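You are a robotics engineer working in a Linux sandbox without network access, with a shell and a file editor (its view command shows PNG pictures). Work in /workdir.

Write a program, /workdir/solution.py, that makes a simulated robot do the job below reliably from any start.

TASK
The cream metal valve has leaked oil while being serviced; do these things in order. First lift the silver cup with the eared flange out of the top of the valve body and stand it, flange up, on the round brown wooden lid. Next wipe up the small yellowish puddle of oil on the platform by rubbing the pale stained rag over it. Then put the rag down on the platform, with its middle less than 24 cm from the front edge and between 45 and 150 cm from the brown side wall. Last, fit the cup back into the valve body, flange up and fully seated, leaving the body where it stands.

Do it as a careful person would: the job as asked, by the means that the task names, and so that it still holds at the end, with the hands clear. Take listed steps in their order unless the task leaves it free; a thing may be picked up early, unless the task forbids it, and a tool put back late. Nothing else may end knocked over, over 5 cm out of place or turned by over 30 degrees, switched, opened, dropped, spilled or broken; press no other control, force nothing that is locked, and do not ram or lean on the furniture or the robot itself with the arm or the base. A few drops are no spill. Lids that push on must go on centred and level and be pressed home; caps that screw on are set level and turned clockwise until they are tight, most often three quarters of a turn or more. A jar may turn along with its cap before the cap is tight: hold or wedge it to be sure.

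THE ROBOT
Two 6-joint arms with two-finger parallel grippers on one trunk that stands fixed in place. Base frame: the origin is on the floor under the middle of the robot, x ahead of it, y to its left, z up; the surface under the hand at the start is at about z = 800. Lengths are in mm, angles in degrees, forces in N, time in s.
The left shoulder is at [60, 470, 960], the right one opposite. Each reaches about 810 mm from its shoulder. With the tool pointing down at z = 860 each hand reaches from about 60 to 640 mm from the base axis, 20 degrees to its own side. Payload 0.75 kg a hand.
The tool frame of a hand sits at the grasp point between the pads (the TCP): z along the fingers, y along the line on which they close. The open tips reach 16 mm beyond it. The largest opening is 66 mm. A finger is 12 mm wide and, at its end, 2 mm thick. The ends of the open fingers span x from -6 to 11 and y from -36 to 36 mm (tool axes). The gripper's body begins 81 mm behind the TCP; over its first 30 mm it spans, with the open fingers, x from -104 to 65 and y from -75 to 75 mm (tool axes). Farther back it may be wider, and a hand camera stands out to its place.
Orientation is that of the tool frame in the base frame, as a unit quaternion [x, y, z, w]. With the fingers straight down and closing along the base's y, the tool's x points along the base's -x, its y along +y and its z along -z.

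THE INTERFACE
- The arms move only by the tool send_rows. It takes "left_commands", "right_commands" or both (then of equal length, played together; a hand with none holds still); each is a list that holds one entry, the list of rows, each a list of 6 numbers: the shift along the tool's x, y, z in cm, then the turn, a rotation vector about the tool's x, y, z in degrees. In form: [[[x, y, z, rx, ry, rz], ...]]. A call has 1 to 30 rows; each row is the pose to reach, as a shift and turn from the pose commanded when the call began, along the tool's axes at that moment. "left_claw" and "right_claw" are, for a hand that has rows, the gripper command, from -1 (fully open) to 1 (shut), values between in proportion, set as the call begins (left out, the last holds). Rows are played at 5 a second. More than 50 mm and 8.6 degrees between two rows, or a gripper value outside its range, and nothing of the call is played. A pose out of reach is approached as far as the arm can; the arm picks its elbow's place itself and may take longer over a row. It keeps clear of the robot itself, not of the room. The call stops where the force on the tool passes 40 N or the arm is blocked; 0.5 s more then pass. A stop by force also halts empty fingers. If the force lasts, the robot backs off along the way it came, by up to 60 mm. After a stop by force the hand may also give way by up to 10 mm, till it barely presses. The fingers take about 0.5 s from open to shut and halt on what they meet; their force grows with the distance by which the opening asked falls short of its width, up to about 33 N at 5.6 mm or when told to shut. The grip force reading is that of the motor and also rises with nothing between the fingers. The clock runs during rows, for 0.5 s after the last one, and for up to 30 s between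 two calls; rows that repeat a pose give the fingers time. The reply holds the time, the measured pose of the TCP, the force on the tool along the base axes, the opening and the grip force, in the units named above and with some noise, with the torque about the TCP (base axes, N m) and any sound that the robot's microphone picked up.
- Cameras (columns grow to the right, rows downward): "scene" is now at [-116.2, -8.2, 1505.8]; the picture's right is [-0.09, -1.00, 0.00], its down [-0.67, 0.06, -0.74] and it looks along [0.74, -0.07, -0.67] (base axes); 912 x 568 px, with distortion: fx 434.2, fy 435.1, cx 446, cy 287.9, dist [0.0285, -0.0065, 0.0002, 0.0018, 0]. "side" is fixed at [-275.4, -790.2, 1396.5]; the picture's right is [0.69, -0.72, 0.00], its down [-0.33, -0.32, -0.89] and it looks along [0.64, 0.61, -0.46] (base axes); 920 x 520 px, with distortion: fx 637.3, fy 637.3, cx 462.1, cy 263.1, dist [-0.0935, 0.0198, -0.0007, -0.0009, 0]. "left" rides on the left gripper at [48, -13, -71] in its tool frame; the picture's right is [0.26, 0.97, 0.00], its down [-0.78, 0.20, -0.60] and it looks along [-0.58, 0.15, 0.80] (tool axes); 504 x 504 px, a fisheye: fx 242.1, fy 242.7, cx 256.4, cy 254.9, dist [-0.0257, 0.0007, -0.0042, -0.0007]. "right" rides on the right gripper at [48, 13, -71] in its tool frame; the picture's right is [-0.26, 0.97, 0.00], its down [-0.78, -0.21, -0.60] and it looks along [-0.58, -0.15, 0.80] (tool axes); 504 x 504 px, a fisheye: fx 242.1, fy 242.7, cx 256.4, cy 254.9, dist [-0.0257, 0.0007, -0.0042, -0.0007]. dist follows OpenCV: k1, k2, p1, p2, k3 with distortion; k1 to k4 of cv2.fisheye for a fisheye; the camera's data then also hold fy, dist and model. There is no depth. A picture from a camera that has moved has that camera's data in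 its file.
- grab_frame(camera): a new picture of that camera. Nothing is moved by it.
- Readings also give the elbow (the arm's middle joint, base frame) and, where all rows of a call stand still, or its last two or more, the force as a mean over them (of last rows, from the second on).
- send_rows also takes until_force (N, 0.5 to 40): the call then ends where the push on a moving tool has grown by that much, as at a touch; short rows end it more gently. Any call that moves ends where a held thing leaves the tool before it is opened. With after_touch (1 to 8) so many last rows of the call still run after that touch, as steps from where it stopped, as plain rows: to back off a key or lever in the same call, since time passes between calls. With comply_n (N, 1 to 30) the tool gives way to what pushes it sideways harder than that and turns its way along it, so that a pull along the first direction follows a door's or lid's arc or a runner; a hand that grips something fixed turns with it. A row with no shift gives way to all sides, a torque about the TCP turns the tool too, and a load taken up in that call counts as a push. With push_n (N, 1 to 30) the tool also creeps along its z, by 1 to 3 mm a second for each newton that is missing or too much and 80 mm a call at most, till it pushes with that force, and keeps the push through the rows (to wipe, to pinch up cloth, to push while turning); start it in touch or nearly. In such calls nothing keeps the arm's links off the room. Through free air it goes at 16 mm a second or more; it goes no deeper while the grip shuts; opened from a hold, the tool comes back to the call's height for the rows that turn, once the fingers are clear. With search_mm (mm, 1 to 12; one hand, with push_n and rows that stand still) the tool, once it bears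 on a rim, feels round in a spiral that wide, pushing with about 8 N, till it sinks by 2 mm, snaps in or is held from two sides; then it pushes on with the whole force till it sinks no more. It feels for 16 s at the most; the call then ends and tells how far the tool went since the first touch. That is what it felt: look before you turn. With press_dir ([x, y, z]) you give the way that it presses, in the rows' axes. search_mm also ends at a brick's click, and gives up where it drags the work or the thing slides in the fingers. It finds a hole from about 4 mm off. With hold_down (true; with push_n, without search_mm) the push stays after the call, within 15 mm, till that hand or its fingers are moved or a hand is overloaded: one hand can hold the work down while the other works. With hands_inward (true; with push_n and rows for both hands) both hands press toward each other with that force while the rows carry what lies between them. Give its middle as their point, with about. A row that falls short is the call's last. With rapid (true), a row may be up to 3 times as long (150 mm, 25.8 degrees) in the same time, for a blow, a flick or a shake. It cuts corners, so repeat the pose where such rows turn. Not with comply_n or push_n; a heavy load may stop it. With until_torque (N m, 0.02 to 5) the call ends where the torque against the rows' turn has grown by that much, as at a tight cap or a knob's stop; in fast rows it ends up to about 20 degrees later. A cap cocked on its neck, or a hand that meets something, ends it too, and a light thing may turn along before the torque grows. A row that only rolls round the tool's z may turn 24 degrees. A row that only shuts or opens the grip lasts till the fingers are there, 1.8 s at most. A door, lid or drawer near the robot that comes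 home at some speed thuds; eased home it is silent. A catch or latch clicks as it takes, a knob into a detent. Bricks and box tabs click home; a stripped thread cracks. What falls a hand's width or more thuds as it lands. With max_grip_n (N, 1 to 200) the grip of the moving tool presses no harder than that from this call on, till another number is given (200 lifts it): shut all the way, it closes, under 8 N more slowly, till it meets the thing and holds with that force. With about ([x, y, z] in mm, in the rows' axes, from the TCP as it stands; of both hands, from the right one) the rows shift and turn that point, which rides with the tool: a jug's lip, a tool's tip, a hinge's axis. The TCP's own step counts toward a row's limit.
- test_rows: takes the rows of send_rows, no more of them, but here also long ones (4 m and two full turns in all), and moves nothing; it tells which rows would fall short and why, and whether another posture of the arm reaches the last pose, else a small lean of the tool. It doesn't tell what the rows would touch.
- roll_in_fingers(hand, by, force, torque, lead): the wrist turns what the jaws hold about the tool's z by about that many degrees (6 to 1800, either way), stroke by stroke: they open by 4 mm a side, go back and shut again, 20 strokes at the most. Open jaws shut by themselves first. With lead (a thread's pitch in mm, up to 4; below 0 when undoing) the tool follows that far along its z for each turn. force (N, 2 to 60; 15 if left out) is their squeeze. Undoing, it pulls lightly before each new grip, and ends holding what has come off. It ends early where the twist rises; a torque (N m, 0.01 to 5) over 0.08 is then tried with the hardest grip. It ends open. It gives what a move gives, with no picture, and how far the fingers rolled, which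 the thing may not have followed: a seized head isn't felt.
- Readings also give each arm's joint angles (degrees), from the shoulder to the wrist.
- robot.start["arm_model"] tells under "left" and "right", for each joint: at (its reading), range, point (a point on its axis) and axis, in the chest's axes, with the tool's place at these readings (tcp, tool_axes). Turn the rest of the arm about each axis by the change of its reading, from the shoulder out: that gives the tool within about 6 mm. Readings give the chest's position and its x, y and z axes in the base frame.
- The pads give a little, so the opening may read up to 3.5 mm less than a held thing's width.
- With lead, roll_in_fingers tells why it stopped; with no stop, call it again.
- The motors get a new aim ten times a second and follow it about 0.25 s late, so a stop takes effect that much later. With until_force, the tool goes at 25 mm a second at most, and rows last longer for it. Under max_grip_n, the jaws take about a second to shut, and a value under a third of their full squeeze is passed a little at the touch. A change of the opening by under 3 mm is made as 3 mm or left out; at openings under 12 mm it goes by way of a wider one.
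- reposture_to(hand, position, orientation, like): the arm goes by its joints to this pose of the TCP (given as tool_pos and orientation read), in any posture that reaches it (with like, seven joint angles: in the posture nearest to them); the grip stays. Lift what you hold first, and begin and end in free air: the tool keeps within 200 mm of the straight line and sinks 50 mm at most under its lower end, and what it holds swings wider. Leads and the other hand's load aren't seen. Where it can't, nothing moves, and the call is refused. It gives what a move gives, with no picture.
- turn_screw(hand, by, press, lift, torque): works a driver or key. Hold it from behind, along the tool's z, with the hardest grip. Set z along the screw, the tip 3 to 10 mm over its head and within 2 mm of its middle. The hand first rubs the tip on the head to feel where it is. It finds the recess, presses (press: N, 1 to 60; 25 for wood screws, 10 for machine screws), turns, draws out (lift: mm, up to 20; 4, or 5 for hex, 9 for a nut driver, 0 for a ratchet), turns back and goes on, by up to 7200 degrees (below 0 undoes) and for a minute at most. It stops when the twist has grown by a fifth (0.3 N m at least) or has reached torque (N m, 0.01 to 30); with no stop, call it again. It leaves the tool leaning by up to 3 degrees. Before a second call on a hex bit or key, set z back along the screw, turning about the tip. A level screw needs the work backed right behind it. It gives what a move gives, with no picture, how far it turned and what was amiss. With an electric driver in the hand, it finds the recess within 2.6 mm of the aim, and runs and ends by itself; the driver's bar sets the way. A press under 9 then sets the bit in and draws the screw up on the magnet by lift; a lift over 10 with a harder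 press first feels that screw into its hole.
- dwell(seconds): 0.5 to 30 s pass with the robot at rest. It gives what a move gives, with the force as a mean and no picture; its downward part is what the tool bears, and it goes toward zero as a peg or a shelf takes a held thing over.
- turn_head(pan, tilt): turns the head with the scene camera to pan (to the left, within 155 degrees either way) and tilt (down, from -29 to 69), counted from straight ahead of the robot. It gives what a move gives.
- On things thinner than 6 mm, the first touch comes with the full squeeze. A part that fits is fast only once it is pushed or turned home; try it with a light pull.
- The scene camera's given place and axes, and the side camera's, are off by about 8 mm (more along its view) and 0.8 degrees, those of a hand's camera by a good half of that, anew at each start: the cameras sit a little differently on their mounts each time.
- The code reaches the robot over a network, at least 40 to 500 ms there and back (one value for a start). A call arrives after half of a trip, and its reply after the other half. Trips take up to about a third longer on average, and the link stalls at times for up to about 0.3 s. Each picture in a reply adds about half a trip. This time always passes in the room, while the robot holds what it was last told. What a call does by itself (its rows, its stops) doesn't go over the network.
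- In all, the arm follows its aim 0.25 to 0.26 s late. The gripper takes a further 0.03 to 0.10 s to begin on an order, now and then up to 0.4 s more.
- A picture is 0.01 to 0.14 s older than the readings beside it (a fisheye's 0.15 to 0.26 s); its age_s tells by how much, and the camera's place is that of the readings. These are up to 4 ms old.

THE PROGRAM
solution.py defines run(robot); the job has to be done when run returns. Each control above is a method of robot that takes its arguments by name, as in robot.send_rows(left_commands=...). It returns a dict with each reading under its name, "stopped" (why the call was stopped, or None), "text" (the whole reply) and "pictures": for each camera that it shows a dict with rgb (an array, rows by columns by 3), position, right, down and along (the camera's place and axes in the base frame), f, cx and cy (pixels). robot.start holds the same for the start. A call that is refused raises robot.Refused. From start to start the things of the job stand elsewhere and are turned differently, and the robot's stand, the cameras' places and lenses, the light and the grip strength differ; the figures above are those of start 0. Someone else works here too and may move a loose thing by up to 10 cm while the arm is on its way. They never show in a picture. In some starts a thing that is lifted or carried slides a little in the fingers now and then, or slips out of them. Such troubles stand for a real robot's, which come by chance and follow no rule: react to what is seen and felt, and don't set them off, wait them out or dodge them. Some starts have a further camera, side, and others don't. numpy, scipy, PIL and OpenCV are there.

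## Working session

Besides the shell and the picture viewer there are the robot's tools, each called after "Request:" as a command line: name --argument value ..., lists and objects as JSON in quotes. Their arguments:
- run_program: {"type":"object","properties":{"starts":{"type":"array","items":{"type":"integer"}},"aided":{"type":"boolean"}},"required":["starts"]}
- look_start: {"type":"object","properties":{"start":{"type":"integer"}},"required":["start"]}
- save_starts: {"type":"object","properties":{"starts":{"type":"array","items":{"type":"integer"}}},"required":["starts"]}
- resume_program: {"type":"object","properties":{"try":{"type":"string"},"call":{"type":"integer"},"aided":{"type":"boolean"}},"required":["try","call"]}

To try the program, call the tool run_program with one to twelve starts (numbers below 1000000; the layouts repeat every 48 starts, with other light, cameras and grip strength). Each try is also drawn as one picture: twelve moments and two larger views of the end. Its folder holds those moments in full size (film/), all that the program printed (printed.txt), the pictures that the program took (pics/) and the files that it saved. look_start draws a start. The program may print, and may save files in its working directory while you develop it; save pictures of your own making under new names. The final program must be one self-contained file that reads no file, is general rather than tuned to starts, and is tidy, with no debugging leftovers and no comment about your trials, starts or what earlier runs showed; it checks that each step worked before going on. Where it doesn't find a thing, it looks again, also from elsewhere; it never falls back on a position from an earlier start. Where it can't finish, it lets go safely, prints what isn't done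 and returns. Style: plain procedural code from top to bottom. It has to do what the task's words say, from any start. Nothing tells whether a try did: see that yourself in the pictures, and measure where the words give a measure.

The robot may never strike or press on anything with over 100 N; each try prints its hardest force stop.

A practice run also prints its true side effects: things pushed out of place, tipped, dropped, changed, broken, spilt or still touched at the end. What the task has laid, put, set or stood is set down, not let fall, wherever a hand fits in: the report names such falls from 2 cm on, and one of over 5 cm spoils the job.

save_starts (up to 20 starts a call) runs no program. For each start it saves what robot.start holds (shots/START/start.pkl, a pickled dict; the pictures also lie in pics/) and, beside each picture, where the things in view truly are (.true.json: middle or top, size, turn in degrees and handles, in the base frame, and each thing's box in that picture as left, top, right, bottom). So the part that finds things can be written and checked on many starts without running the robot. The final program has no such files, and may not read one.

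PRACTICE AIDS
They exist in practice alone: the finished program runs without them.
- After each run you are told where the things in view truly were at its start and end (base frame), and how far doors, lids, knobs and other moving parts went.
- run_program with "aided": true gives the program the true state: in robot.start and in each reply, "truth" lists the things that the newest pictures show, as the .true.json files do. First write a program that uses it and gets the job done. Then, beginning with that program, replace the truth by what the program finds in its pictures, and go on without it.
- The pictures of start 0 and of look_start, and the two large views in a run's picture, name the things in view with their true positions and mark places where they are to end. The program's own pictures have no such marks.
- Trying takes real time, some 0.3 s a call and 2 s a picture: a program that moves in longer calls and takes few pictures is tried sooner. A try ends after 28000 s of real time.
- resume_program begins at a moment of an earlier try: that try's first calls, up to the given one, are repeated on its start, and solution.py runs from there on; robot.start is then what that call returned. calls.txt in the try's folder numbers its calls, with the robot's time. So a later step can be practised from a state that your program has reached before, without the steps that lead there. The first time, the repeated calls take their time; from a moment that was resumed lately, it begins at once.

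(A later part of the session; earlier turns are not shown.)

```bash
cd /workdir/dev; cat p3_cam.py p4_things.py
```

```text
# ---------------------------------------------------------------- cameras

def project(picture, points):
    """The pixels at which points of the base frame appear."""
    local = (np.asarray(points, float) - picture["pose"][:3, 3]) @ picture["pose"][:3, :3]
    x, y, z = local[..., 0], local[..., 1], local[..., 2]
    k = picture["dist"]
    if picture["model"] == "fisheye":
        radius = np.hypot(x, y) + 1e-9
        angle = np.minimum(np.arctan2(radius, z), 1.5)
        square = angle ** 2
        gain = angle * (1 + square * (k[0] + square * (k[1] + square * (k[2] + square * k[3])))) / radius
        a, b = x * gain, y * gain
    else:
        z = np.maximum(z, 0.45 * np.hypot(x, y) + 1e-6)
        x, y = x / z, y / z
        square = x * x + y * y
        gain = 1 + square * (k[0] + square * (k[1] + square * k[4]))
        a = x * gain + 2 * k[2] * x * y + k[3] * (square + 2 * x * x)
        b = y * gain + 2 * k[3] * x * y + k[2] * (square + 2 * y * y)
    return np.stack([picture["f"] * a + picture["cx"], picture["fy"] * b + picture["cy"]], axis=-1)


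def sample(image, pixels, order=1):
    return ndimage.map_coordinates(image, [pixels[..., 1], pixels[..., 0]], order=order, mode="nearest")


def share_in_view(picture, points):
    return sample(picture["free"], project(picture, points), order=0).mean()


def finger_edges(opening):
    """Points and directions along the fingers' outlines as a hand camera sees them, in the tool frame."""
    points, tangents = [], []
    for side in (-1, 1):
        for start, end, count in (((17.8, 21.8, -30), (9.0, 3.1, 13.7), 20), ((6.0, 0, 16), (0.2, 0, 16), 8),
                                  ((-2.2, 0.3, 13.4), (-25.1, 6.6, -50), 25)):
            line = (np.linspace(start, end, count) + [0, opening / 2, 0]) * [1, side, 1]
            points.append(line)
            tangents.append(np.tile(side * unit(line[-1] - line[0]), (count, 1)))
    return np.vstack(points), np.vstack(tangents)


def open_view(picture, tool, opening):
    """The pixels of a hand camera that show the room rather than the gripper or the lens's black border."""
    free = np.zeros(picture["grey"].shape, np.uint8)
    cv2.circle(free, (int(picture["cx"]), int(picture["cy"])), int(0.99 * picture["f"]), 1, -1)
    tip = [(8.5, 0, 16), (-1.3, 0, 16), (8.5, 2.2, 16), (-1.3, 2.2, 16)]
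    knee = [(18, 4.5, -30), (-18, 4.5, -30), (18, 22, -30), (-18, 22, -30)]
    root = [(27, 5, -42), (27, 28, -42), (-27, 6, -52), (-27, 28, -52), (20, 8, -66), (20, 30, -66)]
    base = [(-24, 8, -80), (-24, 34, -80), (20, 8, -80), (20, 34, -80)]
    for side in (-1, 1):
        for corners in (tip + knee, knee + root, root + base):
            corners = (np.array(corners) + [0, opening / 2, 0]) * [1, side, 1]
            between = np.linspace(corners[:, None], corners[None, :], 5).reshape(-1, 3)
            pixels = np.round(project(picture, apply(tool, between))).astype(np.int32)
            cv2.fillConvexPoly(free, cv2.convexHull(pixels), 0)
    rail = np.r_[np.linspace((-18, -150, -76), (-18, 150, -76), 20), np.linspace((-18, 150, -130), (-18, -150, -130), 20)]
    cv2.fillPoly(free, [np.round(project(picture, apply(tool, rail))).astype(np.int32)], 0)
    return cv2.erode(free, np.ones((5, 5), np.uint8))


def prepare(bot, camera, shot):
    """A picture with its camera's corrected pose, a smoothed grey image and a mask of the usable pixels."""
    picture = {"fy": shot["f"], "dist": np.zeros(5), "model": "radial", **shot}
    axes = np.column_stack([shot["right"], shot["down"], shot["along"]])
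    picture["pose"] = make_pose(shot["position"], turn(turn_vector(axes)))
    picture["grey"] = ndimage.gaussian_filter(np.sqrt(shot["rgb"].mean(axis=2)), 0.7)
    picture["free"] = np.ones(picture["grey"].shape, np.uint8)
    if camera in HANDS:
        tool = picture["tool"] = tool_pose(bot, camera)
        picture["opening"] = bot["read"][camera + "_opening"]
        picture["pose"] = tool @ bot["mount"][camera] @ np.linalg.inv(read_pose(bot, camera)) @ picture["pose"]
        picture["motors"] = joint_angles(bot, camera) - bot["bias"][camera]
        picture["free"] = open_view(picture, tool, picture["opening"])
    else:
        picture["pose"] = shifted(picture["pose"], bot["drift"])
    picture["free"][[0, -1], :] = 0
    picture["free"][:, [0, -1]] = 0
    return picture


def look(bot, camera):
    if camera in HANDS:
        bot["read"] = bot["robot"].dwell(seconds=0.5)
    return prepare(bot, camera, bot["robot"].grab_frame(camera=camera)["pictures"][camera])


# ---------------------------------------------------------------- fitting outlines to pictures

def outline_in_picture(picture, pose, points, tangents):
    """The pixels of an outline and their normals, which point to the outline's bright side."""
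    pixels = project(picture, apply(pose, points))
    along = unit(project(picture, apply(pose, points + 0.1 * tangents)) - pixels)
    return pixels, np.stack([-along[..., 1], along[..., 0]], axis=-1)


def nearest_edges(picture, pixels, normals, reach):
    """For each pixel the offset along its normal to the best edge within reach, and that edge's strength."""
    steps = np.arange(-reach - 1.5, reach + 1.51, 0.5)
    places = pixels[:, None] + normals[:, None] * steps[None, :, None]
    grey = sample(picture["grey"], places)
    rise = (grey[:, 4:] - grey[:, :-4]) * sample(picture["free"], places[:, 2:-2], order=0)
    rise = np.maximum(rise, -picture.get("reversed_weight", 0.0) * rise)
    before, here, after = rise[:, :-2], rise[:, 1:-1], rise[:, 2:]
    steps = steps[3:-3]
    peaks = np.where((here >= before) & (here >= after), np.maximum(here, 0), 0)
    best = np.argmax(np.sqrt(peaks) * (1 - 0.5 * (steps / reach) ** 2), axis=1)
    pick = (np.arange(len(best)), best)
    fine = (after[pick] - before[pick]) / np.maximum(4 * here[pick] - 2 * before[pick] - 2 * after[pick], 1e-6)
    return steps[best] + 0.5 * np.clip(fine, -1, 1), peaks[pick]


def fit_outline(pictures, edges, pose, spread, reaches=(8, 5, 3, 2), prior=None):
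    """Refine a thing's pose so that its edges lie on those of the pictures.

    edges(eye, picture) gives the points and directions of the thing's edges as seen from eye, in its own frame.
    spread tells how far the pose may stray from prior along and about the base axes.
    Returns the pose and the share of the outline in view that lies on an edge.
    """
    prior = pose if prior is None else prior
    stiffness = 1.0 / np.asarray(spread, float) ** 2
    share = 0.0
    for reach in reaches:
        matches = []
        for picture in pictures:
            points, tangents = edges(apply(np.linalg.inv(pose), picture["pose"][:3, 3]), picture)
            pixels, normals = outline_in_picture(picture, pose, points, tangents)
            seen = sample(picture["free"], pixels, order=0) > 0
            offsets, strengths = nearest_edges(picture, pixels[seen], normals[seen], reach)
            targets = pixels[seen] + normals[seen] * offsets[:, None]
            matches.append((picture, points[seen], normals[seen], targets, np.clip(strengths / 0.7 - 0.2, 0, 1)))
        trust = np.concatenate([match[4] for match in matches])
        if len(trust) < 25:
            return pose, 0.0
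        for _ in range(4):
            tried = [pose] + [nudged(pose, 0.01 * axis) for axis in np.eye(6)]
            misses = np.array([np.concatenate([((project(picture, apply(trial, points)) - targets) * normals).sum(axis=1)
                                               for picture, points, normals, targets, _ in matches]) for trial in tried])
            slopes = (misses[1:] - misses[0]) / 0.01
            scale = 0.25 * reach
            weights = trust / (1 + (misses[0] / scale) ** 2) / (2 * scale) ** 2
            step = np.linalg.solve((slopes * weights) @ slopes.T + np.diag(stiffness),
                                   stiffness * difference(pose, prior) - (slopes * weights) @ misses[0])
            pose = nudged(pose, step)
        share = float(np.mean(trust * np.exp(-0.5 * (misses[0] / 0.8) ** 2)))
    return pose, share


def best_fit(picture, edges, poses, spread, tries=6):
    """Rank many poses by how near their outlines come to edges of the right direction, and refine the best."""
    down, across = np.gradient(ndimage.gaussian_filter(picture["grey"], 1.0))
    strength = np.hypot(down, across) + 0.04
    nearness = np.array([ndimage.gaussian_filter(ndimage.maximum_filter(
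        np.maximum((np.cos(angle) * across + np.sin(angle) * down) / strength, 0) ** 6, 5), 1.5)
        for angle in np.arange(16) * np.pi / 8])
    points, tangents = edges(apply(np.linalg.inv(poses[0]), picture["pose"][:3, 3]), picture)
    ends = np.stack([points, points + 0.1 * tangents])[:, ::2]
    pixels, ahead = project(picture, np.einsum("pij,enj->epni", poses[:, :3, :3], ends) + poses[:, None, :3, 3])
    ways = np.round(np.arctan2(ahead[..., 0] - pixels[..., 0], pixels[..., 1] - ahead[..., 1]) * 8 / np.pi).astype(int) % 16
    columns, rows = np.moveaxis(np.clip(np.round(pixels).astype(int), 0, np.array(strength.shape[::-1]) - 1), -1, 0)
    scores = ((nearness[ways, rows, columns] - 0.2) * picture["free"][rows, columns]).sum(axis=1)
    fits = [fit_outline([picture], edges, poses[index], spread, (10, 6, 4, 3, 2, 2), prior=poses[0])
            for index in [0, *np.argsort(-scores)[:tries]]]
    return max(fits, key=lambda fit: fit[1])


def scattered(pose, spread, pivot=None, count=4000):
    """The pose and many others around it, shifted along the base axes and turned about pivot."""
    pivot = pose[:3, 3] if pivot is None else pivot
    steps = np.random.default_rng(0).uniform(-1, 1, (count, 6)) * spread
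    steps[0] = 0.0
    poses = np.tile(pose, (count, 1, 1))
    poses[:, :3, 3] -= pivot
    poses[:, :3] = turn(steps[:, 3:]) @ poses[:, :3]
    poses[:, :3, 3] += pivot + steps[:, :3]
    return poses


def top_view(picture, image, z, box):
    """The picture laid flat on the plane at height z, and its usable cells. Rows run along x and columns along y."""
    x, y = np.meshgrid(np.arange(box[0], box[1], CELL), np.arange(box[2], box[3], CELL), indexing="ij")
    pixels = project(picture, np.stack([x, y, np.full(x.shape, float(z))], axis=-1)).astype(np.float32)
    flat = cv2.remap(image.astype(np.float32), pixels, None, cv2.INTER_LINEAR, borderMode=cv2.BORDER_REPLICATE)
    return flat, cv2.remap(picture["free"], pixels, None, cv2.INTER_NEAREST) > 0


def cell_place(box, cells):
    return np.array([box[0], box[2]]) + np.asarray(cells) * CELL


def search_outline(picture, edges, rotations, z, box, count=5):
    """The likeliest poses, best first, of a thing whose origin is at height z and within box."""
    flat, free = top_view(picture, picture["grey"], z, np.add(box, [-80, 80, -80, 80]))
    slope = np.stack(np.gradient(ndimage.gaussian_filter(flat, 0.7)))
    slope = slope / (np.hypot(*slope) + 0.25) * ndimage.binary_erosion(free)
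    slope = ndimage.gaussian_filter(slope, (0, 0.6, 0.6)).astype(np.float32)
    eye, half = picture["pose"][:3, 3], int(80 / CELL)
    middle = np.array([(box[0] + box[1]) / 2, (box[2] + box[3]) / 2, z])
    found = []
    for rotation in rotations:
        pose = make_pose(middle, rotation)
        points, tangents = edges(apply(np.linalg.inv(pose), eye), picture)
        ends = apply(pose, np.stack([points, points + 0.1 * tangents]))
        ends = eye + (ends - eye) * ((z - eye[2]) / (ends[..., 2] - eye[2]))[..., None]
        bright = np.cross(unit(ends[1] - ends[0]), UP)
        cells = np.clip(np.round((ends[0] - middle)[:, :2] / CELL).astype(int) + half, 0, 2 * half)
        score = 0.0
        for axis in (0, 1):
            kernel = np.zeros((2 * half + 1, 2 * half + 1), np.float32)
            np.add.at(kernel, tuple(cells.T), bright[:, axis] / len(cells))
            score = score + cv2.matchTemplate(slope[axis], kernel, cv2.TM_CCORR)
        best = np.unravel_index(np.argmax(score), score.shape)
        found.append((score[best], make_pose([*cell_place(box, best), z], rotation)))
    found.sort(key=lambda item: -item[0])
    return [pose for _, pose in found[:count]]


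def calibrate_camera(bot, hand, pictures):
    """Find where a hand's camera truly sits from the fingers' outlines. Returns how well they fit."""
    pictures = [{**picture, "pose": np.linalg.inv(picture["tool"]) @ picture["pose"],
                 "free": np.ones_like(picture["free"])} for picture in pictures]
    shifts = np.stack(np.meshgrid(np.arange(-12, 12.1, 1.0), np.arange(-10, 10.1, 1.0), np.arange(-14, 14.1, 2.0)), -1)
    shifts = shifts.reshape(-1, 1, 3)
    scores = 0.0
    for picture in pictures:
        points, tangents = finger_edges(picture["opening"])
        pixels, normals = outline_in_picture(picture, np.eye(4), points[::2] + shifts, tangents[::2])
        rise = sample(picture["grey"], pixels + 2 * normals) - sample(picture["grey"], pixels - 2 * normals)
        scores = scores + np.tanh(rise / 1.5).sum(axis=1)
    fingers, share = fit_outline(pictures, lambda eye, picture: finger_edges(picture["opening"]),
                                 make_pose(shifts[np.argmax(scores), 0]), [5, 5, 6, 0.3, 0.3, 0.3], (5, 3, 2, 2), prior=np.eye(4))
    if share > 0.5:
        bot["mount"][hand] = np.linalg.inv(fingers) @ bot["mount"][hand]
    return share


# ---------------------------------------------------------------- the things' shapes

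def ring(radius, z, count, bright_outside=True, centre=(0.0, 0.0)):
    angles = np.linspace(0, 2 * np.pi, count, endpoint=False)
    around = np.column_stack([np.cos(angles), np.sin(angles), np.zeros(count)])
    return radius * around + [*centre, z], np.cross(UP, around) * (1 if bright_outside else -1)


def polyline(corners, z):
    """Points and directions along a level line whose right side is the bright one."""
    points, tangents = [], []
    corners = np.column_stack([corners, np.full(len(corners), z)])
    for start, end in zip(corners, corners[1:]):
        count = max(1, int(length(end - start) / 3.0))
        points.append(start + np.outer((np.arange(count) + 0.5) / count, end - start))
        tangents.append(np.tile(unit(end - start), (count, 1)))
    return np.vstack(points), np.vstack(tangents)


def joined(parts):
    return tuple(np.vstack(column) for column in zip(*parts))


@functools.cache
def flange_outline(z=0.0):
    half = np.array(FLANGE_HALF)
    return polyline(np.vstack([half, half[-2::-1] * [-1, 1], half[:1]]), z)


def through_mouth(eye, points, radius, z):
    """Which points below a round mouth at height z can be seen through it."""
    crossing = points + (eye - points) * ((z - points[:, 2]) / (eye[2] - points[:, 2]))[:, None]
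    return length(crossing[:, :2]) < radius - 1.0


def chosen(part, keep):
    return part[0][keep], part[1][keep]


def in_silhouette(eye, part, flange_radius):
    """The stretches of an edge that have none of the cup's spigot, wall or flange before or behind them."""
    rays = part[0] + np.r_[-80:0:4, 4:110:4][:, None, None] * unit(eye - part[0])
    levels = np.searchsorted([1.0 - CUP_HEIGHT, 1.0 - WALL_HEIGHT, -FLANGE_HEIGHT, 0.0], rays[..., 2])
    return chosen(part, (length(rays[..., :2]) >= np.array([0.0, 20.0, 33.0, flange_radius, 0.0])[levels]).all(axis=0))


def wall_edges(eye):
    """The outline of the cup's wall and spigot."""
    parts = []
    for radius, z, count in ((WALL_RADIUS, -WALL_HEIGHT, 56), (SPIGOT_RADIUS, -CUP_HEIGHT, 36)):
        end = ring(radius, z, count, bright_outside=eye[2] < z)
        parts.append(chosen(end, (((eye - end[0]) * end[0])[:, :2].sum(axis=1) > 0) == (eye[2] > z)))
    for side in (-1, 1) if length(eye[:2]) > max(abs(eye[2]), 2 * WALL_RADIUS) else ():
        graze = turn(UP * side * np.degrees(np.arccos(WALL_RADIUS / length(eye[:2])))) @ unit(eye * [1, 1, 0])
        parts.append((np.linspace(35.5 * graze - 43 * UP, 36.8 * graze - 15 * UP, 15), np.tile(-side * UP, (15, 1))))
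    return in_silhouette(eye, joined(parts), 50.0)


def flange_edges(eye):
    """The outline of the flange. Seen from close above, only its top's sharp edges count; seen edge on, fewer points."""
    points, tangents = flange_outline()
    facing = (unit(eye - points) * np.cross(UP, tangents)).sum(axis=1) > 0.05
    if length(eye) < 400 and eye[2] > 0.4 * length(eye):
        return chosen((points, tangents), ~facing)
    top = chosen((points, np.sign(eye[2]) * tangents), facing == (eye[2] < 0))
    under = chosen((points - FLANGE_HEIGHT * UP, np.sign(eye[2] + FLANGE_HEIGHT) * tangents), facing == (eye[2] > -FLANGE_HEIGHT))
    stride = 1 if abs(eye[2]) > 0.6 * length(eye) else 2 if abs(eye[2]) > 0.45 * length(eye) else 4
    return in_silhouette(eye, chosen(joined([top, under]), slice(0, None, stride)), 33.0)


def cup_edges(eye, picture):
    """The cup's edges, as far as they show from eye."""
    parts = [wall_edges(eye), flange_edges(eye)]
    if eye[2] < -CUP_HEIGHT - 0.2 * length(eye):
        parts.append(ring(14.3, -CUP_HEIGHT, 36, bright_outside=False))
    if eye[2] < 0.1 * length(eye):
        return joined(parts)
    for radius, z, count, bright_outside in ((32.0, -7.7, 50, True), (21.25, -28.0, 36, False), (15.5, -28.0, 30, True)):
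        inner = ring(radius, z, count, bright_outside)
        parts.append(chosen(inner, through_mouth(eye, inner[0], 35.5, 0.0) & (through_mouth(eye, inner[0], 32.0, -7.7) | (z > -10))))
    if length(eye) < 400 and eye[2] > 0.4 * length(eye):
        mouth = ring(35.5, 0.0, 50)
        parts += [chosen(mouth, through_mouth(eye, mouth[0], 32.0, -7.7)), *(ring(2.8, 0.0, 10, centre=(x, 1.75)) for x in (-46.35, 46.35))]
    return joined(parts)


def body_edges(eye, picture):
    """The socket, the four holes around it and the tops of the side flanges."""
    holes = [ring(2.0, 0.0, 6, centre=(x, y)) for x in (-23.5, 23.5) for y in (-23.5, 23.5)] if length(eye) < 400 else []
    flanges = [polyline([(-49.0, -25.0), (-49.0, 22.0)], -10.5), polyline([(47.2, 22.0), (47.2, -25.0)], -12.0)]
    return joined([ring(SOCKET_RADIUS, 0.0, 80), *holes, *flanges])


def without_cup(picture, cup):
    """The picture with the pixels that the cup hides marked as unusable."""
    free = picture["free"].copy()
    for z in (0.0, -8.0):
        cv2.fillPoly(free, [np.round(project(picture, apply(cup, flange_outline(z)[0]))).astype(np.int32)], 0)
    wall = np.vstack([ring(radius, z, 36)[0] for radius, z in ((36.0, 0.0), (35.0, -48.0), (21.0, -CUP_HEIGHT))])
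    cv2.fillConvexPoly(free, cv2.convexHull(np.round(project(picture, apply(cup, wall))).astype(np.int32)), 0)
    return {**picture, "free": cv2.erode(free, np.ones((5, 5), np.uint8))}


def resting_body(yaw):
    """How the body stands: it leans toward its threaded stub."""
    return turn([0, 0, yaw]) @ turn([BODY_LEAN, 0, 0])


def standing_body(pose):
    """The body as it stands on the platform, at the place of a measured pose."""
    return make_pose([*pose[:2, 3], PLATFORM_Z + BODY_HEIGHT], resting_body(yaw_of(pose)))


def cup_in_body():
    return make_pose([0.0, 0.0, CUP_HEIGHT - SEAT_DEPTH], turn([0, 0, -12.0]))


def rim_grip(bearing, tilt, radius, depth, lean, flipped):
    """The tool's pose in the cup's frame, tilted in toward the cup's axis and leaning along its rim."""
    rotation = turn([-tilt, 0, 0]) @ turn([0, 0, 180 * flipped]) @ turn([0, 180 + lean, 0])
    return make_pose(rotation=turn([0, 0, bearing - 90.0])) @ make_pose([0.0, radius, -depth] - rotation @ TIP, rotation)


def spigot_grip(bearing, lean, flipped):
    """The tool's pose in the cup's frame with the fingers around the spigot, pointing toward bearing by lean."""
    rotation = turn([0, lean, 0]) @ turn([0, 0, 180 * flipped])
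    tips = np.array([0.1 * lean, 0.0, SEAT_DEPTH - CUP_HEIGHT - 0.07 * lean])
    return make_pose(rotation=turn([0, 0, bearing])) @ make_pose(tips - rotation @ TIP, rotation)


def wall_grips():
    """Pinches with one finger deep in the bore and the other outside the wall, each with its drawback."""
    return [(rank + 0.25 * abs(lean), rim_grip(bearing, tilt, 33.5 - 0.1 * tilt, 22.5 - 0.07 * abs(lean), lean, flipped))
            for rank, (bearing, tilt) in enumerate(WALL_GRIPS) for lean in (0, 10, -10, 20, 30) for flipped in (0, 1)]


def flange_grips():
    return [(0.25 * abs(lean), rim_grip(bearing, 90.0, radius, 4.0, lean, flipped))
            for bearing, radius in FLANGE_GRIPS for lean in (0, 20, -20) for flipped in (0, 1)]


def spigot_grips():
    return [(45.0 - lean, spigot_grip(bearing, lean, flipped))
            for bearing, _ in HINGES for lean in (45.0, 15.0) for flipped in (0, 1)]


def cup_middle(cup):
    return apply(cup, -0.5 * CUP_HEIGHT * UP)


def cup_hull():
    return np.vstack([flange_outline()[0], flange_outline(-FLANGE_HEIGHT)[0],
                      ring(WALL_RADIUS, -WALL_HEIGHT, 36)[0], ring(SPIGOT_RADIUS, -CUP_HEIGHT, 24)[0]])


def lying(cup):
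    """The cup lowered until it touches the platform."""
    return shifted(cup, UP * (PLATFORM_Z - apply(cup, cup_hull())[:, 2].min()))
```

```bash
cd /workdir/dev; cat p5_find.py p6_look.py
```

```text
# ---------------------------------------------------------------- finding things in one picture

def box_around(place, half):
    return place[0] - half, place[0] + half, place[1] - half, place[1] + half


def tints(picture, z, box):
    """Top views of how red, how yellow and how bright things are beside the grey platform, and the usable cells."""
    platform, free = top_view(picture, picture["rgb"], PLATFORM_Z, (260, 500, -500, 560))
    flat, usable = top_view(picture, picture["rgb"], z, box)
    grey = np.median(platform[free], axis=0) if free.any() else np.full(3, 120.0)
    red, green, blue = np.moveaxis(ndimage.gaussian_filter(flat, (1.5, 1.5, 0)) / np.maximum(grey, 1.0), -1, 0)
    return (red - green) / np.maximum(green, 0.3), 2 * green - red - blue, green, ndimage.binary_erosion(usable, iterations=2)


def disc_sum(image, radius):
    span = np.arange(-int(radius / CELL), int(radius / CELL) + 1) * CELL
    disc = (np.hypot(*np.meshgrid(span, span)) <= radius).astype(np.float32)
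    return cv2.filter2D(image.astype(np.float32), -1, disc * CELL ** 2, borderType=cv2.BORDER_CONSTANT)


def find_lid(picture, box=WORK_AREA):
    """The middle of the lid's top: a disc that is red-brown wherever it shows, with grey around it."""
    box = np.add(box, [-70, 70, -70, 70])
    outline_z = PLATFORM_Z + LID_HEIGHT * (0.85 if "tool" in picture else 0.35)  # the head also sees the lid's side
    redness, _, brightness, free = tints(picture, outline_z, box)
    brown = np.clip((redness - 0.16) / 0.03, 0, 1) * ((brightness < 1.2) & free)
    inside, around = disc_sum(brown, LID_RADIUS), disc_sum(brown, LID_RADIUS + 15)
    seen, seen_around = disc_sum(free, LID_RADIUS), disc_sum(free, LID_RADIUS + 15)
    wrong = seen - inside + around - inside
    best = np.unravel_index(np.argmax(inside - wrong), inside.shape)
    if inside[best] < 3500 or wrong[best] > 0.3 * inside[best] or (seen_around - seen)[best] < 1800:
        return None
    return np.array([*cell_place(box, best), PLATFORM_Z + LID_HEIGHT])


def find_puddle(picture, box=WORK_AREA):
    """The middle of the puddle: a small patch that is yellower than all around it."""
    _, yellowness, _, free = tints(picture, PLATFORM_Z, box)
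    sums = [disc_sum(np.clip(yellowness, 0, 0.25) * free, radius) for radius in (35, 55, 75)]
    areas = [disc_sum(free, radius) for radius in (55, 75)]
    contrast = sums[0] / (np.pi * 35 ** 2) - (sums[2] - sums[1]) / (areas[1] - areas[0] + 100)
    best = np.unravel_index(np.argmax(contrast), contrast.shape)
    return np.array([*cell_place(box, best), PLATFORM_Z]) if contrast[best] > 0.06 else None


def find_oil(picture, puddle):
    """The places near the puddle that show oil."""
    box = box_around(puddle, 90)
    redness, yellowness, brightness, free = tints(picture, PLATFORM_Z, box)
    if not free.any():
        return np.zeros((0, 2))
    oil = free & (yellowness > np.percentile(yellowness[free], 30) + 0.085) & (redness < 0.04) & (brightness > 0.6)
    places = cell_place(box, np.argwhere(ndimage.binary_opening(oil)))
    return places[length(places - puddle[:2]) < 80]


def find_rag(picture, near=None):
    """The places that the rag covers. It is pinker than the platform, less red than wood and paler than the waste.

    Given a place near it, it may also be bunched up or partly hidden.
    """
    box, least_area, least_brightness = (WORK_AREA, 8000, 1.05) if near is None else (box_around(near, 240), 1200, 0.6)
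    redness, yellowness, brightness, free = tints(picture, PLATFORM_Z + 10.0, box)
    wood = ndimage.binary_dilation(ndimage.binary_opening(redness > 0.19, iterations=4), iterations=8)
    pink = ndimage.gaussian_filter(redness - yellowness / np.maximum(brightness, 0.3), 2.0)
    labels, count = ndimage.label(ndimage.binary_opening((pink > 0.1) & free & ~wood, iterations=5))
    patches = [labels == label for label in range(1, count + 1)]
    patches = [patch for patch in patches if least_area < patch.sum() * CELL ** 2 < 60000
               and np.percentile(brightness[patch], 75) > least_brightness]
    return cell_place(box, np.argwhere(max(patches, key=np.sum))) if patches else None


def find_front_edge(picture):
    """The x of the platform's front edge, where the grey top gives way to the dark below it."""
    box = (140, 340, -350, 350)
    _, _, brightness, free = tints(picture, PLATFORM_Z, box)
    rise = np.gradient(np.median(brightness, axis=1))
    return box[0] + CELL * np.argmax(rise) if free.mean() > 0.8 and rise.max() > 0.06 else None


def find_side_wall(picture):
    """The y of the brown wall's foot, where the grey of the platform turns brown."""
    box = (280, 520, 500, 1300)
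    redness, _, brightness, free = tints(picture, PLATFORM_Z, box)
    brown = np.where(free & (brightness > 0.55), np.sign(redness - 0.045), 0.0).mean(axis=0)
    grey_so_far = np.cumsum(-brown)
    foot = np.argmax(grey_so_far)
    return box[2] + CELL * foot if min(grey_so_far[foot], grey_so_far[foot] - grey_so_far[-1]) > 20 else None


def find_by_outline(picture, edges, rotations, z, box, needed):
    """The best fit of a thing that stands within box, if it is good enough."""
    fits = [fit_outline([picture], edges, guess, [20, 20, 1, 2, 2, 10], (4, 3, 2, 2))
            for guess in search_outline(picture, edges, rotations, z, box)]
    pose, share = max(fits, key=lambda fit: fit[1])
    log('  outline', edges.__name__, '%.2f' % share, pose[:3, 3], '%.0f' % yaw_of(pose))
    return pose if share > needed else None


def find_seated_cup(picture):
    cups = [make_pose([0, 0, PLATFORM_Z + BODY_HEIGHT], resting_body(yaw)) @ cup_in_body() for yaw in range(0, 360, 6)]
    return find_by_outline(picture, cup_edges, [cup[:3, :3] for cup in cups], cups[0][2, 3], WORK_AREA, 0.5)


def changed_places(picture, earlier, count=5):
    """The places on the platform that look most unlike those in an earlier picture."""
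    (_, _, now, free), (_, _, then, was_free) = (tints(view, PLATFORM_Z + 25.0, FALL_AREA) for view in (picture, earlier))
    change = disc_sum(np.clip(np.abs(now - then) - 0.12, 0.0, 0.2) * (free & was_free), 45.0)
    cells = np.moveaxis(np.indices(change.shape), 0, -1)
    places = []
    for _ in range(count):
        best = np.unravel_index(np.argmax(change), change.shape)
        change[length(cells - best) * CELL < 110.0] = -1.0
        places.append(cell_place(FALL_AREA, best))
    return places


def find_cup(picture, earlier, last_place, ruled_out):
    """The cup wherever it is: upright near its last place, or any way up where the picture has changed.

    What looks like a fallen cup at one of the places that are ruled out is passed over.
    """
    upright = [turn([0, 0, yaw]) for yaw in range(0, 360, 8)]
    anyhow = Rotation.from_quat(np.random.default_rng(0).normal(size=(3500, 4))).as_matrix()
    standing = [(upright, height + CUP_HEIGHT, 5) for height in (BODY_HEIGHT - SEAT_DEPTH, LID_HEIGHT, 0.0)]
    fallen = [(anyhow[anyhow[:, 2, 2] > -0.4], 50.0, 50), (anyhow[anyhow[:, 2, 2] < -0.4], 20.0, 15)]
    fallen += [(np.array(upright) @ turn([180, 0, 0]), height, 5) for height in (LID_HEIGHT, 0.0)]
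    places = sorted(changed_places(picture, earlier), key=lambda place: length(place - last_place[:2]))
    eye = picture["pose"][:3, 3]
    best, best_evidence = None, 2.6
    for box, rests in [(box_around(last_place, 130), standing)] + [(box_around(place, 90), standing + fallen) for place in places]:
        for rotations, height, count in rests:
            for guess in search_outline(picture, cup_edges, rotations, PLATFORM_Z + height, box, count):
                cup, share = fit_outline([picture], cup_edges, guess, [20, 20, 10, 20, 20, 20], (6, 4, 3, 2, 2))
                points = apply(cup, cup_edges(apply(np.linalg.inv(cup), eye), picture)[0])
                evidence = (share - 0.3) * np.sqrt(len(points)) * share_in_view(picture, points)
                beside = length(np.cross(ruled_out - eye, unit(cup_middle(cup) - eye))).min()
                if evidence > best_evidence and (beside > 55.0 or cup[2, 2] > 0.9):
                    best, best_evidence = cup, evidence
        log('  find', '%.1f' % best_evidence, None if best is None else (cup_middle(best), round(angle_between(best[:3, 2], UP))))
        if best_evidence > 4.2:
            break
    return best


def find_body(picture, body):
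    """The empty body within a hand's width or so of where it stood."""
    rotations = [resting_body(yaw_of(body) + yaw) for yaw in range(-48, 49, 8)]
    return find_by_outline(picture, body_edges, rotations, body[2, 3], box_around(body[:2, 3], 150), 0.55)


def sight_cup(picture, cup, span=0.0):
    """The cup's exact pose in a hand's picture, close to where it is expected or else within span of that."""
    rotations = [turn([0, 0, yaw]) @ cup[:3, :3] for yaw in range(-30, 31, 6)]
    on_side = abs(cup[2, 2]) < 0.9
    if on_side:  # its flange may mirror the dark platform, and its spin is hard to tell from afar
        picture = {**picture, "reversed_weight": 0.6}
        rotations = [rotation @ turn([0, 0, spin]) for rotation in rotations[3:8] for spin in range(0, 360, 8)]
    fits = [best_fit(picture, cup_edges, scattered(cup, [12, 12, 8, 7, 7, 10]), [20] * 6)]
    for rise in (0, -15, 15) if span and (on_side or fits[0][1] < 0.7) else ():
        for guess in search_outline(picture, cup_edges, rotations, cup[2, 3] + rise, box_around(cup[:2, 3], span), 2):
            fits.append(best_fit(picture, cup_edges, scattered(guess, [8, 8, 8, 7, 7, 6]), [20] * 6))
    pose, share = max(fits, key=lambda fit: fit[1])
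    for spin in range(10, 360, 10) if span and on_side else ():
        fits.append(fit_outline([picture], cup_edges, pose @ make_pose(rotation=turn([0, 0, spin])), [20] * 6, (8, 5, 3, 2, 2)))
    pose, share = max(fits, key=lambda fit: fit[1])
    log('  sight', '%.2f' % share, pose[:3, 3], difference(cup, pose))
    return pose if share > 0.52 else None


def sight_body(picture, body):
    """The empty body's exact pose in a hand's picture, if it stands close to where it is expected."""
    pose, share = best_fit(picture, body_edges, scattered(body, [20, 20, 0, 0, 0, 12]), [15, 15, 0.5, 0.5, 0.5, 6])
    socket = share_in_view(picture, apply(pose, ring(SOCKET_RADIUS, 0.0, 36)[0]))
    log('  body', '%.2f seen %.2f' % (share, socket), pose[:3, 3], difference(body, pose))
    return standing_body(pose) if share > 0.55 and socket > 0.15 else None


# ---------------------------------------------------------------- getting about and looking around

def leaning(bot, hand, position, roll=0.0, lean=0.0):
    """The tool pointing down and outward from its shoulder by lean; without roll the camera is on the near side."""
    way = np.asarray(position) - shoulder(bot, hand)
    outward = turn([0, 0, np.degrees(np.arctan2(way[1], way[0]))])
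    return make_pose(position, outward @ turn([0, -lean, 0]) @ turn([0, 0, roll]) @ turn([0, 180, 0]))


def over(bot, hand, pose, z):
    """The pose lifted to at least z, and drawn toward the shoulder as far as the arm needs for that."""
    pose = shifted(pose, UP * max(0.0, z - pose[2, 3]))
    inward = unit((shoulder(bot, hand) - pose[:3, 3]) * [1, 1, 0])
    for distance in range(0, 300, 10):
        if posture(bot, hand, shifted(pose, distance * inward))[0][2] > 52.0:
            return shifted(pose, distance * inward)
    return pose


def travel(bot, hand, goal, z=TRAVEL_Z):
    """Go up to z, across and down to goal. Returns why it was stopped, or None."""
    for pose in (over(bot, hand, tool_pose(bot, hand), z), over(bot, hand, goal, z), goal):
        if length(difference(tool_pose(bot, hand), pose)) > 8.0:
            stopped = move(bot, hand, pose, rest=0)
            if stopped:
                return stopped
    return None


def park(bot, hand):
    travel(bot, hand, leaning(bot, hand, PARKING[hand]))


def view_from_above(bot, hand, place, distance=90.0, roll=0.0, least_lean=0.0):
    """Hold a hand's camera over a place, clear of everything on the platform, and take a picture."""
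    for lean in np.arange(least_lean, 41.0, 5.0):
        pose = leaning(bot, hand, place, roll, lean) @ make_pose([-25.0, 0.0, -distance])
        pose[2, 3] = max(pose[2, 3], TRAVEL_Z)
        if posture(bot, hand, pose)[1] > 13:
            break
    else:
        pose = over(bot, hand, leaning(bot, hand, place, roll, 25.0) @ make_pose([-25.0, 0.0, -distance]), TRAVEL_Z)
    travel(bot, hand, pose)
    return look(bot, hand)


def search(bot, name, finder, pan=0.0):
    """Look for a thing with the head, then with the head turned, then with the hands' cameras."""
    for hand in HANDS:
        park(bot, hand)
    for aside, tilt in ((0, 52), (20, 44), (-20, 60)):
        bot["read"] = bot["robot"].turn_head(pan=pan + aside, tilt=tilt)
        found = finder(look(bot, "scene"))
        if found is not None:
            return found
    for hand, x, y in (("left", 400, 50), ("left", 400, 300), ("left", 400, 600), ("right", 400, -150), ("right", 520, -280)):
        found = finder(view_from_above(bot, hand, np.array([x, y, PLATFORM_Z]), 260.0))
        park(bot, hand)
        if found is not None:
            return found
    raise Trouble(name + " is nowhere to be seen")


def calibrate_cameras(bot):
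    for hand in HANDS:
        for place in (PARKING[hand], np.add(PARKING[hand], [80, 0, -60]) * [1, 0.6, 1]):
            travel(bot, hand, leaning(bot, hand, place))
            pictures = []
            for opening in (25.0, MAX_OPENING):
                set_opening(bot, hand, opening)
                pictures.append(look(bot, hand))
            share = calibrate_camera(bot, hand, pictures)
            log('camera', hand, '%.2f' % share, difference(np.eye(4), bot['mount'][hand]))
            if share > 0.7:
                break
        park(bot, hand)


def solve_biases(bot, sightings, cup):
    """Set the joints' biases so that all sightings of the seated cup agree. Returns it and the largest miss."""
    def misses(values):
        pose, bias = nudged(cup, values[12:]), dict(zip(HANDS, values[:12].reshape(2, 6)))
        seen = [difference(pose, forward(bot, hand, motors + bias[hand])[0] @ local) / [0.6, 0.6, 0.8, 0.5, 0.5, 0.4]
                for hand, motors, local in sightings]
        return np.r_[np.ravel(seen), values / ([1.5, 1, 1, 3.5, 2.5, 3.5] * 2 + [15, 15, 0.5, 0.4, 0.4, 2])]
    result = optimize.least_squares(misses, np.zeros(18), loss="soft_l1", f_scale=2.0)
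    bot["bias"] = dict(zip(HANDS, result.x[:12].reshape(2, 6)))
    return nudged(cup, result.x[12:]), np.abs(result.fun[:-18]).max()


def calibrate_arms(bot):
    """Look at the seated cup from several sides with both hands to learn where they truly are. Returns the cup."""
    for _ in range(4):
        bot["bias"], bot["drift"] = {hand: np.zeros(6) for hand in HANDS}, np.zeros(3)
        seen = search(bot, "the cup in the valve body", find_seated_cup)
        cup = seen = standing_body(seen @ np.linalg.inv(cup_in_body())) @ cup_in_body()
        sightings, miss = [], 0.0
        for hand in reversed(HANDS):
            for roll, lean in ((0, 0), (-70, 10), (70, 20), (140, 25)):
                picture = view_from_above(bot, hand, cup[:3, 3], roll=roll, least_lean=lean)
                pose = sight_cup(picture, cup, span=70.0)
                if pose is not None:
                    sightings.append((hand, picture["motors"], np.linalg.inv(picture["tool"]) @ pose))
                    cup, miss = solve_biases(bot, sightings, seen)
            if hand == "right":
                park(bot, hand)
        log('bias', len(sightings), 'miss %.1f' % miss, bot['bias'], cup[:3, 3], 'drift', difference(seen, cup))
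        if miss < 6.0 and all(sum(sighting[0] == hand for sighting in sightings) >= 2 for hand in HANDS):
            bot["drift"] = (cup[:3, 3] - seen[:3, 3]) * [1, 1, 0]
            return cup
    raise Trouble("the hands' views of the cup don't agree")
```

```bash
cd /workdir/dev; cat p7_cup.py
```

```text
# ---------------------------------------------------------------- picking the cup up

def reach_margin(bot, tool):
    """The left arm's least margin at this pose and on the ways into it and out of it."""
    return min(posture(bot, "left", pose)[1] for pose in (tool, shifted(tool, 35 * UP), backed(tool, 60)))


def room_around(points, things):
    """How far points stay from the side wall, the valve body and the lid."""
    gaps = [things["wall"] - 20.0 - points[:, 1]]
    for top, radius in ((things["body"][:3, 3] + 5 * UP, 62.0), (things["lid"], LID_RADIUS)):
        gaps.append(np.maximum(length(points[:, :2] - top[:2]) - radius, points[:, 2] - top[2]))
    return np.min(gaps)


def clearance(tool, things):
    """How far the half-open gripper and the wrist stay from the platform and the things on it."""
    sections = (((-2, 9), 20, 16), ((-18, 18), 40, -30), ((30, 70), 35, -60), ((-104, 0, 65), 75, -81), ((-55, 55), 55, -240))
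    points = apply(tool, [(x, y, z) for xs, half, z in sections for x in xs for y in (-half, 0, half)])
    return min(points[:, 2].min() - PLATFORM_Z, room_around(points, things))


def choose_grip(bot, things, cup, grips, goal=None):
    """The most comfortable of the grips that reach the cup, if possible one that reaches its goal as well."""
    choices = []
    for drawback, grip in grips:
        gap = clearance(cup @ grip, things)
        margin = reach_margin(bot, cup @ grip) if gap > 4 else 0.0
        if margin > 2:
            goal_margin = 0.0 if goal is None else np.clip(reach_margin(bot, goal @ grip), -10, 20)
            awkward = drawback + 0.1 * abs(posture(bot, "left", cup @ grip)[0][3])
            choices.append((1.5 * (min(margin, 20) + goal_margin) + min(gap, 12) - awkward, grip))
    return max(choices, key=lambda choice: choice[0])[1] if choices else None


def glide(bot, tool, way, distances):
    """Take the left hand along a line through tool in short steps, each of which makes up for the last one's miss."""
    for distance in distances:
        goal = shifted(tool, distance * way)
        move(bot, "left", goal, 12.0 + 0.6 * length(goal[:3, 3] - tool_pose(bot, "left")[:3, 3]))


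def pick_cup(bot, cup, grip):
    """Close in on the cup, looking again and again, then grip it and lift it."""
    bot["held"] = np.linalg.inv(grip)
    set_opening(bot, "left", opening_for(grip))
    if travel(bot, "left", backed(cup @ grip, 85)):
        raise Mishap("The hand was stopped on its way to the cup.")
    for distances, allowed in (((70,), 25.0), ((52, 38), 6.0), ((22, 9), 5.0)):
        tool = cup @ grip
        glide(bot, tool, -tool[:3, 2], distances)
        expected, cup = cup, sight_cup(look(bot, "left"), cup)
        if cup is None or length(cup[:3, 3] - expected[:3, 3]) > allowed:
            raise Mishap("The cup isn't where it was.")
    settle(bot, "left", cup @ grip, tolerance=1.3, speed=20.0)
    log('  at grip', difference(cup @ grip, tool_pose(bot, 'left')))
    if length(difference(tool_pose(bot, "left"), cup @ grip)[:3]) > 6.0:
        raise Mishap("The fingers don't get to their place on the cup.")
    set_opening(bot, "left", 0.0)
    check_hold(bot)
    glide(bot, tool_pose(bot, "left"), cup[:3, 2] if cup[2, 2] > 0.95 else UP, (5, 14, 32))
    check_hold(bot)


def opening_for(grip):
    return SPIGOT_OPENING if grip[2, 2] > 0.5 else RIM_OPENING


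def check_hold(bot):
    if not holds(bot, "left"):
        raise Mishap("The cup isn't between the fingers.")


def held_cup(bot):
    return tool_pose(bot, "left") @ bot["held"]


def tool_for(bot, cup):
    """The tool's pose that puts the held cup at this pose."""
    return cup @ np.linalg.inv(bot["held"])


def look_at_held_cup(bot):
    """Measure how the cup sits in the fingers now. Returns the picture of what shows around it."""
    picture = look(bot, "left")
    check_hold(bot)
    tool = picture["tool"]
    for spread in ([2, 2, 2, 5, 5, 5], [5, 5, 5, 15, 15, 15], [10, 10, 10, 30, 30, 20]):
        cup, share = best_fit(picture, cup_edges, scattered(held_cup(bot), spread, tool[:3, 3]), [20] * 6)
        if share > 0.62:
            break
    log('  held', '%.2f' % share, picture['opening'], cup[:3, 3], decode(np.linalg.inv(cup) @ tool))
    if share > 0.52:
        bot["held"] = np.linalg.inv(tool) @ cup
    if share <= 0.52 or apply(np.linalg.inv(bot["held"]), TIP)[2] > -12.0:
        raise Mishap("The cup has slid in the fingers.")
    return without_cup(picture, cup)


# ---------------------------------------------------------------- putting the cup down

def carry(bot, cup):
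    """Take the held cup to this pose, no higher than it takes to clear the valve body."""
    goal = tool_for(bot, cup)
    tools = [forward(bot, "left", angles)[0] for angles in straight_path(bot, "left", goal, 150.0)]
    hang = max(tool[2, 3] - apply(tool @ bot["held"], cup_hull())[:, 2].min() for tool in tools)
    travel(bot, "left", goal, PLATFORM_Z + BODY_HEIGHT + 30.0 + hang)
    check_hold(bot)


def reachable_spin(bot, goal):
    """The held cup's goal, turned about its own axis no further than the arm needs."""
    for needed in (7, 1):
        for spin in sorted(range(-180, 180, 10), key=abs):
            spun = goal @ make_pose(rotation=turn([0, 0, spin]))
            if reach_margin(bot, tool_for(bot, spun)) > needed:
                return spun
    raise Trouble("the cup's place is out of reach")


def righted(cup, tilt=0.0):
    """The cup turned the shortest way until its axis is tilted by so much."""
    return nudged(cup, np.r_[0, 0, 0, unit(np.cross(cup[:3, 2], UP)) * (angle_between(cup[:3, 2], UP) - tilt)])


def upright_at(bot, place):
    """The held cup standing on a place, turned as the arm's swing to it turns it."""
    cup = righted(held_cup(bot))
    swing = yaw_of(leaning(bot, "left", place)) - yaw_of(leaning(bot, "left", cup[:3, 3]))
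    return reachable_spin(bot, make_pose(place + CUP_HEIGHT * UP, turn([0, 0, yaw_of(cup) + swing])))


def lower(bot, cup, heights):
    """Lower the held cup through these heights above a pose until it stays behind. Returns whether it did."""
    goal = tool_for(bot, cup)
    for height in heights:
        glide(bot, goal, UP, [height])
        check_hold(bot)
        log('  down', height, difference(goal, tool_pose(bot, "left"))[:3])
        if tool_pose(bot, "left")[2, 3] - goal[2, 3] > height + (2.5 if height <= 0 else 5.0):
            return True
    return False


def release_cup(bot):
    tool = tool_pose(bot, "left")
    set_opening(bot, "left", opening_for(np.linalg.inv(bot["held"])))
    glide(bot, shifted(tool, 3 * UP), -tool[:3, 2], (4, 12, 32, 65))


def hover(bot, goal, rim):
    """Hold the cup above goal, as far to one side as it takes to see rim past it, and look."""
    picture = look_at_held_cup(bot)
    above = shifted(reachable_spin(bot, goal), 50 * UP)
    choices = []
    for aside in ((x, y, 0) for x in range(-60, 61, 20) for y in range(-60, 61, 20)):
        tool = tool_for(bot, shifted(above, aside))
        seen = share_in_view(picture, apply(picture["tool"] @ np.linalg.inv(tool), rim))
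        choices.append((2 * min(posture(bot, "left", tool)[1], 14) + 40 * min(seen, 0.7) - 0.06 * length(aside), aside))
    carry(bot, shifted(above, max(choices)[1]))
    return look_at_held_cup(bot)


def poise(bot, goal):
    """Bring the cup down to a little above goal. Returns whether it has kept its place in the fingers."""
    glide(bot, tool_for(bot, goal), goal[:3, 2], (38, 26))
    foot = apply(bot["held"], -CUP_HEIGHT * UP)
    look_at_held_cup(bot)
    return length(apply(bot["held"], -CUP_HEIGHT * UP) - foot) < 4.0


def place_error(cup, goal):
    """How far the cup's foot is beside its goal and above it, and how far the cup is cocked."""
    foot = apply(np.linalg.inv(goal) @ cup, -CUP_HEIGHT * UP)
    return length(foot[:2]), foot[2] + CUP_HEIGHT, angle_between(cup[:3, 2], goal[:3, 2])


def set_on_lid(bot, things):
    """Take the held cup over the lid and lower it until the lid bears it."""
    for _ in range(6):
        lid = things["lid"]
        picture = hover(bot, upright_at(bot, lid), ring(LID_RADIUS, lid[2], 36, centre=lid[:2])[0])
        seen = find_lid(picture, box_around(lid, 130))
        log('  lid seen', lid, seen)
        things["lid"] = locate_lid(bot, lid, held_cup(bot)) if seen is None else seen
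        goal = upright_at(bot, things["lid"])
        if length(things["lid"] - lid) < 15.0 and poise(bot, goal) and lower(bot, goal, (14, 6, 0, -5, -10, -15)):
            return
    raise Mishap("The cup doesn't come to stand on the lid.")


def set_in_body(bot, things):
    """Take the held cup over the body and feel for the socket with light touches."""
    touches = 0
    for _ in range(5):
        body = things["body"]
        seen = sight_body(hover(bot, body @ cup_in_body(), apply(body, ring(SOCKET_RADIUS, 0.0, 36)[0])), body)
        things["body"] = locate_body(bot, body) if seen is None else seen
        for _ in range(0 if seen is None else 3):
            aside = turn([0, 0, 137.5 * touches]) @ [0.6 * np.sqrt(touches), 0, 0] + [-0.2, 0.6, 0]
            goal = reachable_spin(bot, seen @ make_pose(aside) @ cup_in_body())
            if not poise(bot, goal):
                break
            glide(bot, tool_for(bot, goal), goal[:3, 2], (18, 12, 7, 1.5))
            check_hold(bot)
            touches += 1
            log('  touch', touches, apply(np.linalg.inv(seen) @ held_cup(bot), -56 * UP), true_spigot(bot, held_cup(bot), seen))
            if place_error(held_cup(bot), goal)[1] < 5.0:
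                glide(bot, tool_pose(bot, "left"), goal[:3, 2], [-4])
                return
    raise Mishap("The cup doesn't go into the socket.")


def free_places(things):
    """Places on the platform in front of the left arm, those with the most room first."""
    places = [np.array([x, y, PLATFORM_Z]) for x in (380, 330, 430, 480) for y in range(450, 100, -50)]
    places += [np.array([x, 520, PLATFORM_Z]) for x in (330, 400, 470)]
    return sorted(places, key=lambda place: -min(room_around(place[None], things), 130.0))


def set_aside(bot, things):
    """Set the held cup down on a free part of the platform."""
    goal = upright_at(bot, free_places(things)[0]) if held_cup(bot)[2, 2] > 0.6 else lying(held_cup(bot))
    carry(bot, shifted(goal, 55 * UP))
    lower(bot, goal, range(40, -21, -10))


def rolling_over(bot):
    """The held cup's poses as it rolls over an edge of its flange onto its side, if the grip leans enough for that.

    It trails the fingers a little as it rolls, so the last poses are raised.
    """
    cup, pointing = held_cup(bot), bot["held"][2, :3]
    bearing, distance = max(HINGES, key=lambda hinge: turn([0, 0, hinge[0]])[:, 0] @ pointing)
    hinge = make_pose(rotation=turn([0, 0, bearing])) @ make_pose([distance, 0, 0])
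    stages = [(0, 0), (15, 0), (35, 0), (55, 2), (75, 9), (90, 14), (102, 16)] if 0.5 < pointing[2] < 0.8 else [(0, 0)]
    return [shifted(lying(cup @ hinge @ make_pose(rotation=turn([0, -angle, 0])) @ np.linalg.inv(hinge)), rise * UP)
            for angle, rise in stages]


def lay_on_side(bot, things):
    """Lay the held cup on its side, in a free place and facing so that its wall can be pinched."""
    stages = rolling_over(bot) if held_cup(bot)[2, 2] < -0.5 else [lying(righted(held_cup(bot), 72.0))]
    for place in free_places(things):
        outward = yaw_of(leaning(bot, "left", place)) - np.degrees(np.arctan2(stages[-1][1, 2], stages[-1][0, 2]))
        for facing in (90, -90, 65, -65, 115, -115):
            put = make_pose(place, turn([0, 0, outward + facing])) @ make_pose([*-stages[-1][:2, 3], -PLATFORM_Z])
            cups = [put @ stage for stage in stages]
            if all(room_around(apply(cup, cup_hull()), things) > 15 and clearance(tool_for(bot, cup), things) > 8
                   and reach_margin(bot, tool_for(bot, cup)) > 10 for cup in cups):
                log('  lay', place, facing, len(cups))
                carry(bot, shifted(cups[0], 25 * UP))
                lower(bot, cups[0], (10, 2))
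                for cup in cups[1:]:
                    move(bot, "left", tool_for(bot, cup), 40.0)
                    check_hold(bot)
                    log('   roll', state(bot, 'left'), difference(cup, held_cup(bot)), true_cup(bot))
                lower(bot, cups[-1], (-4, -8, -12, -16))
                return
    raise Mishap("There is no room to lay the cup on its side.")


# ---------------------------------------------------------------- moving the cup, whatever happens on the way

def locate_body(bot, body):
    return standing_body(search(bot, "the valve body", lambda picture: find_body(picture, body)))


def locate_lid(bot, lid, cup):
    return search(bot, "the wooden lid", lambda picture: find_lid(without_cup(picture, cup), box_around(lid, 130)))


def view_into_cup(bot, cup, lean):
    """A picture from the left hand of the cup from above, and from the side of its mouth if it has fallen over."""
    if abs(cup[2, 2]) > 0.9:
        return view_from_above(bot, "left", cup[:3, 3], least_lean=lean)
    place = cup[:3, 3] + [110.0, 110.0, 0.0] * cup[:3, 2]
    roll = wrap(np.degrees(np.arctan2(cup[1, 2], cup[0, 2])) - yaw_of(leaning(bot, "left", place)))
    return view_from_above(bot, "left", place, roll=np.clip(roll, -150.0, 150.0), least_lean=lean)


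def locate_cup(bot, things, cup):
    """The cup's exact pose from close by: where it is expected, or else wherever it shows from afar."""
    set_opening(bot, "left", MAX_OPENING)
    last_place, ruled_out = cup[:3, 3], [apply(things["body"], -0.5 * BODY_HEIGHT * UP)]
    for attempt, pan in enumerate((0.0, 0.0, 15.0, -15.0, 0.0)):
        if attempt > 0:
            cup = search(bot, "the cup", lambda picture: find_cup(picture, things["overview"], last_place, ruled_out), pan)
        seen = sight_cup(view_into_cup(bot, cup, 25.0 * (attempt == 2)), cup, span=40.0)
        if seen is not None:
            return seen
        if attempt > 1:
            ruled_out.append(cup_middle(cup))
    raise Trouble("the cup can't be made out from close by")


def shift_cup(bot, things, cup, set_down):
    """Pick the cup up, set it down and let it go. Returns where it is then.

    A fallen cup whose wall can't be reached is only laid ready for the next attempt.
    """
    grip = choose_grip(bot, things, cup, wall_grips(), things["body"] @ cup_in_body())
    if grip is None:
        grip, set_down = choose_grip(bot, things, cup, spigot_grips() if cup[2, 2] < -0.5 else flange_grips()), lay_on_side
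    if grip is None:
        raise Trouble("the cup is out of reach")
    log('pick', set_down.__name__, decode(grip), *posture(bot, 'left', cup @ grip), true_cup(bot))
    try:
        pick_cup(bot, cup, grip)
        set_down(bot, things)
    except Mishap as mishap:
        print(mishap)
        log('MISHAP', mishap)
        with contextlib.suppress(Mishap):
            check_hold(bot)
            set_aside(bot, things)
    if holds(bot, "left"):
        cup = held_cup(bot)
    release_cup(bot)
    return locate_cup(bot, things, cup)


def stand_cup_on_lid(bot, things, cup):
    """Returns the cup's pose on the lid."""
    for _ in range(10):
        cup = shift_cup(bot, things, cup, set_on_lid)
        things["lid"] = locate_lid(bot, things["lid"], cup)
        beside, above, cocked = place_error(cup, make_pose(things["lid"] + CUP_HEIGHT * UP))
        log('on lid?', np.array([beside, above, cocked]), things['lid'])
        if beside < 28.0 and abs(above) < 10.0 and cocked < 8.0:
            return cup
    raise Trouble("the cup doesn't stay on the lid")


def seat_cup(bot, things, cup):
    for _ in range(10):
        cup = shift_cup(bot, things, cup, set_in_body)
        beside, above, cocked = place_error(cup, things["body"] @ cup_in_body())
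        log('seated?', np.array([beside, above, cocked]), true_cup(bot))
        if beside < 15.0 and abs(above) < 3.5 and cocked < 4.0:
            return
    raise Trouble("the cup doesn't go home in the body")
```

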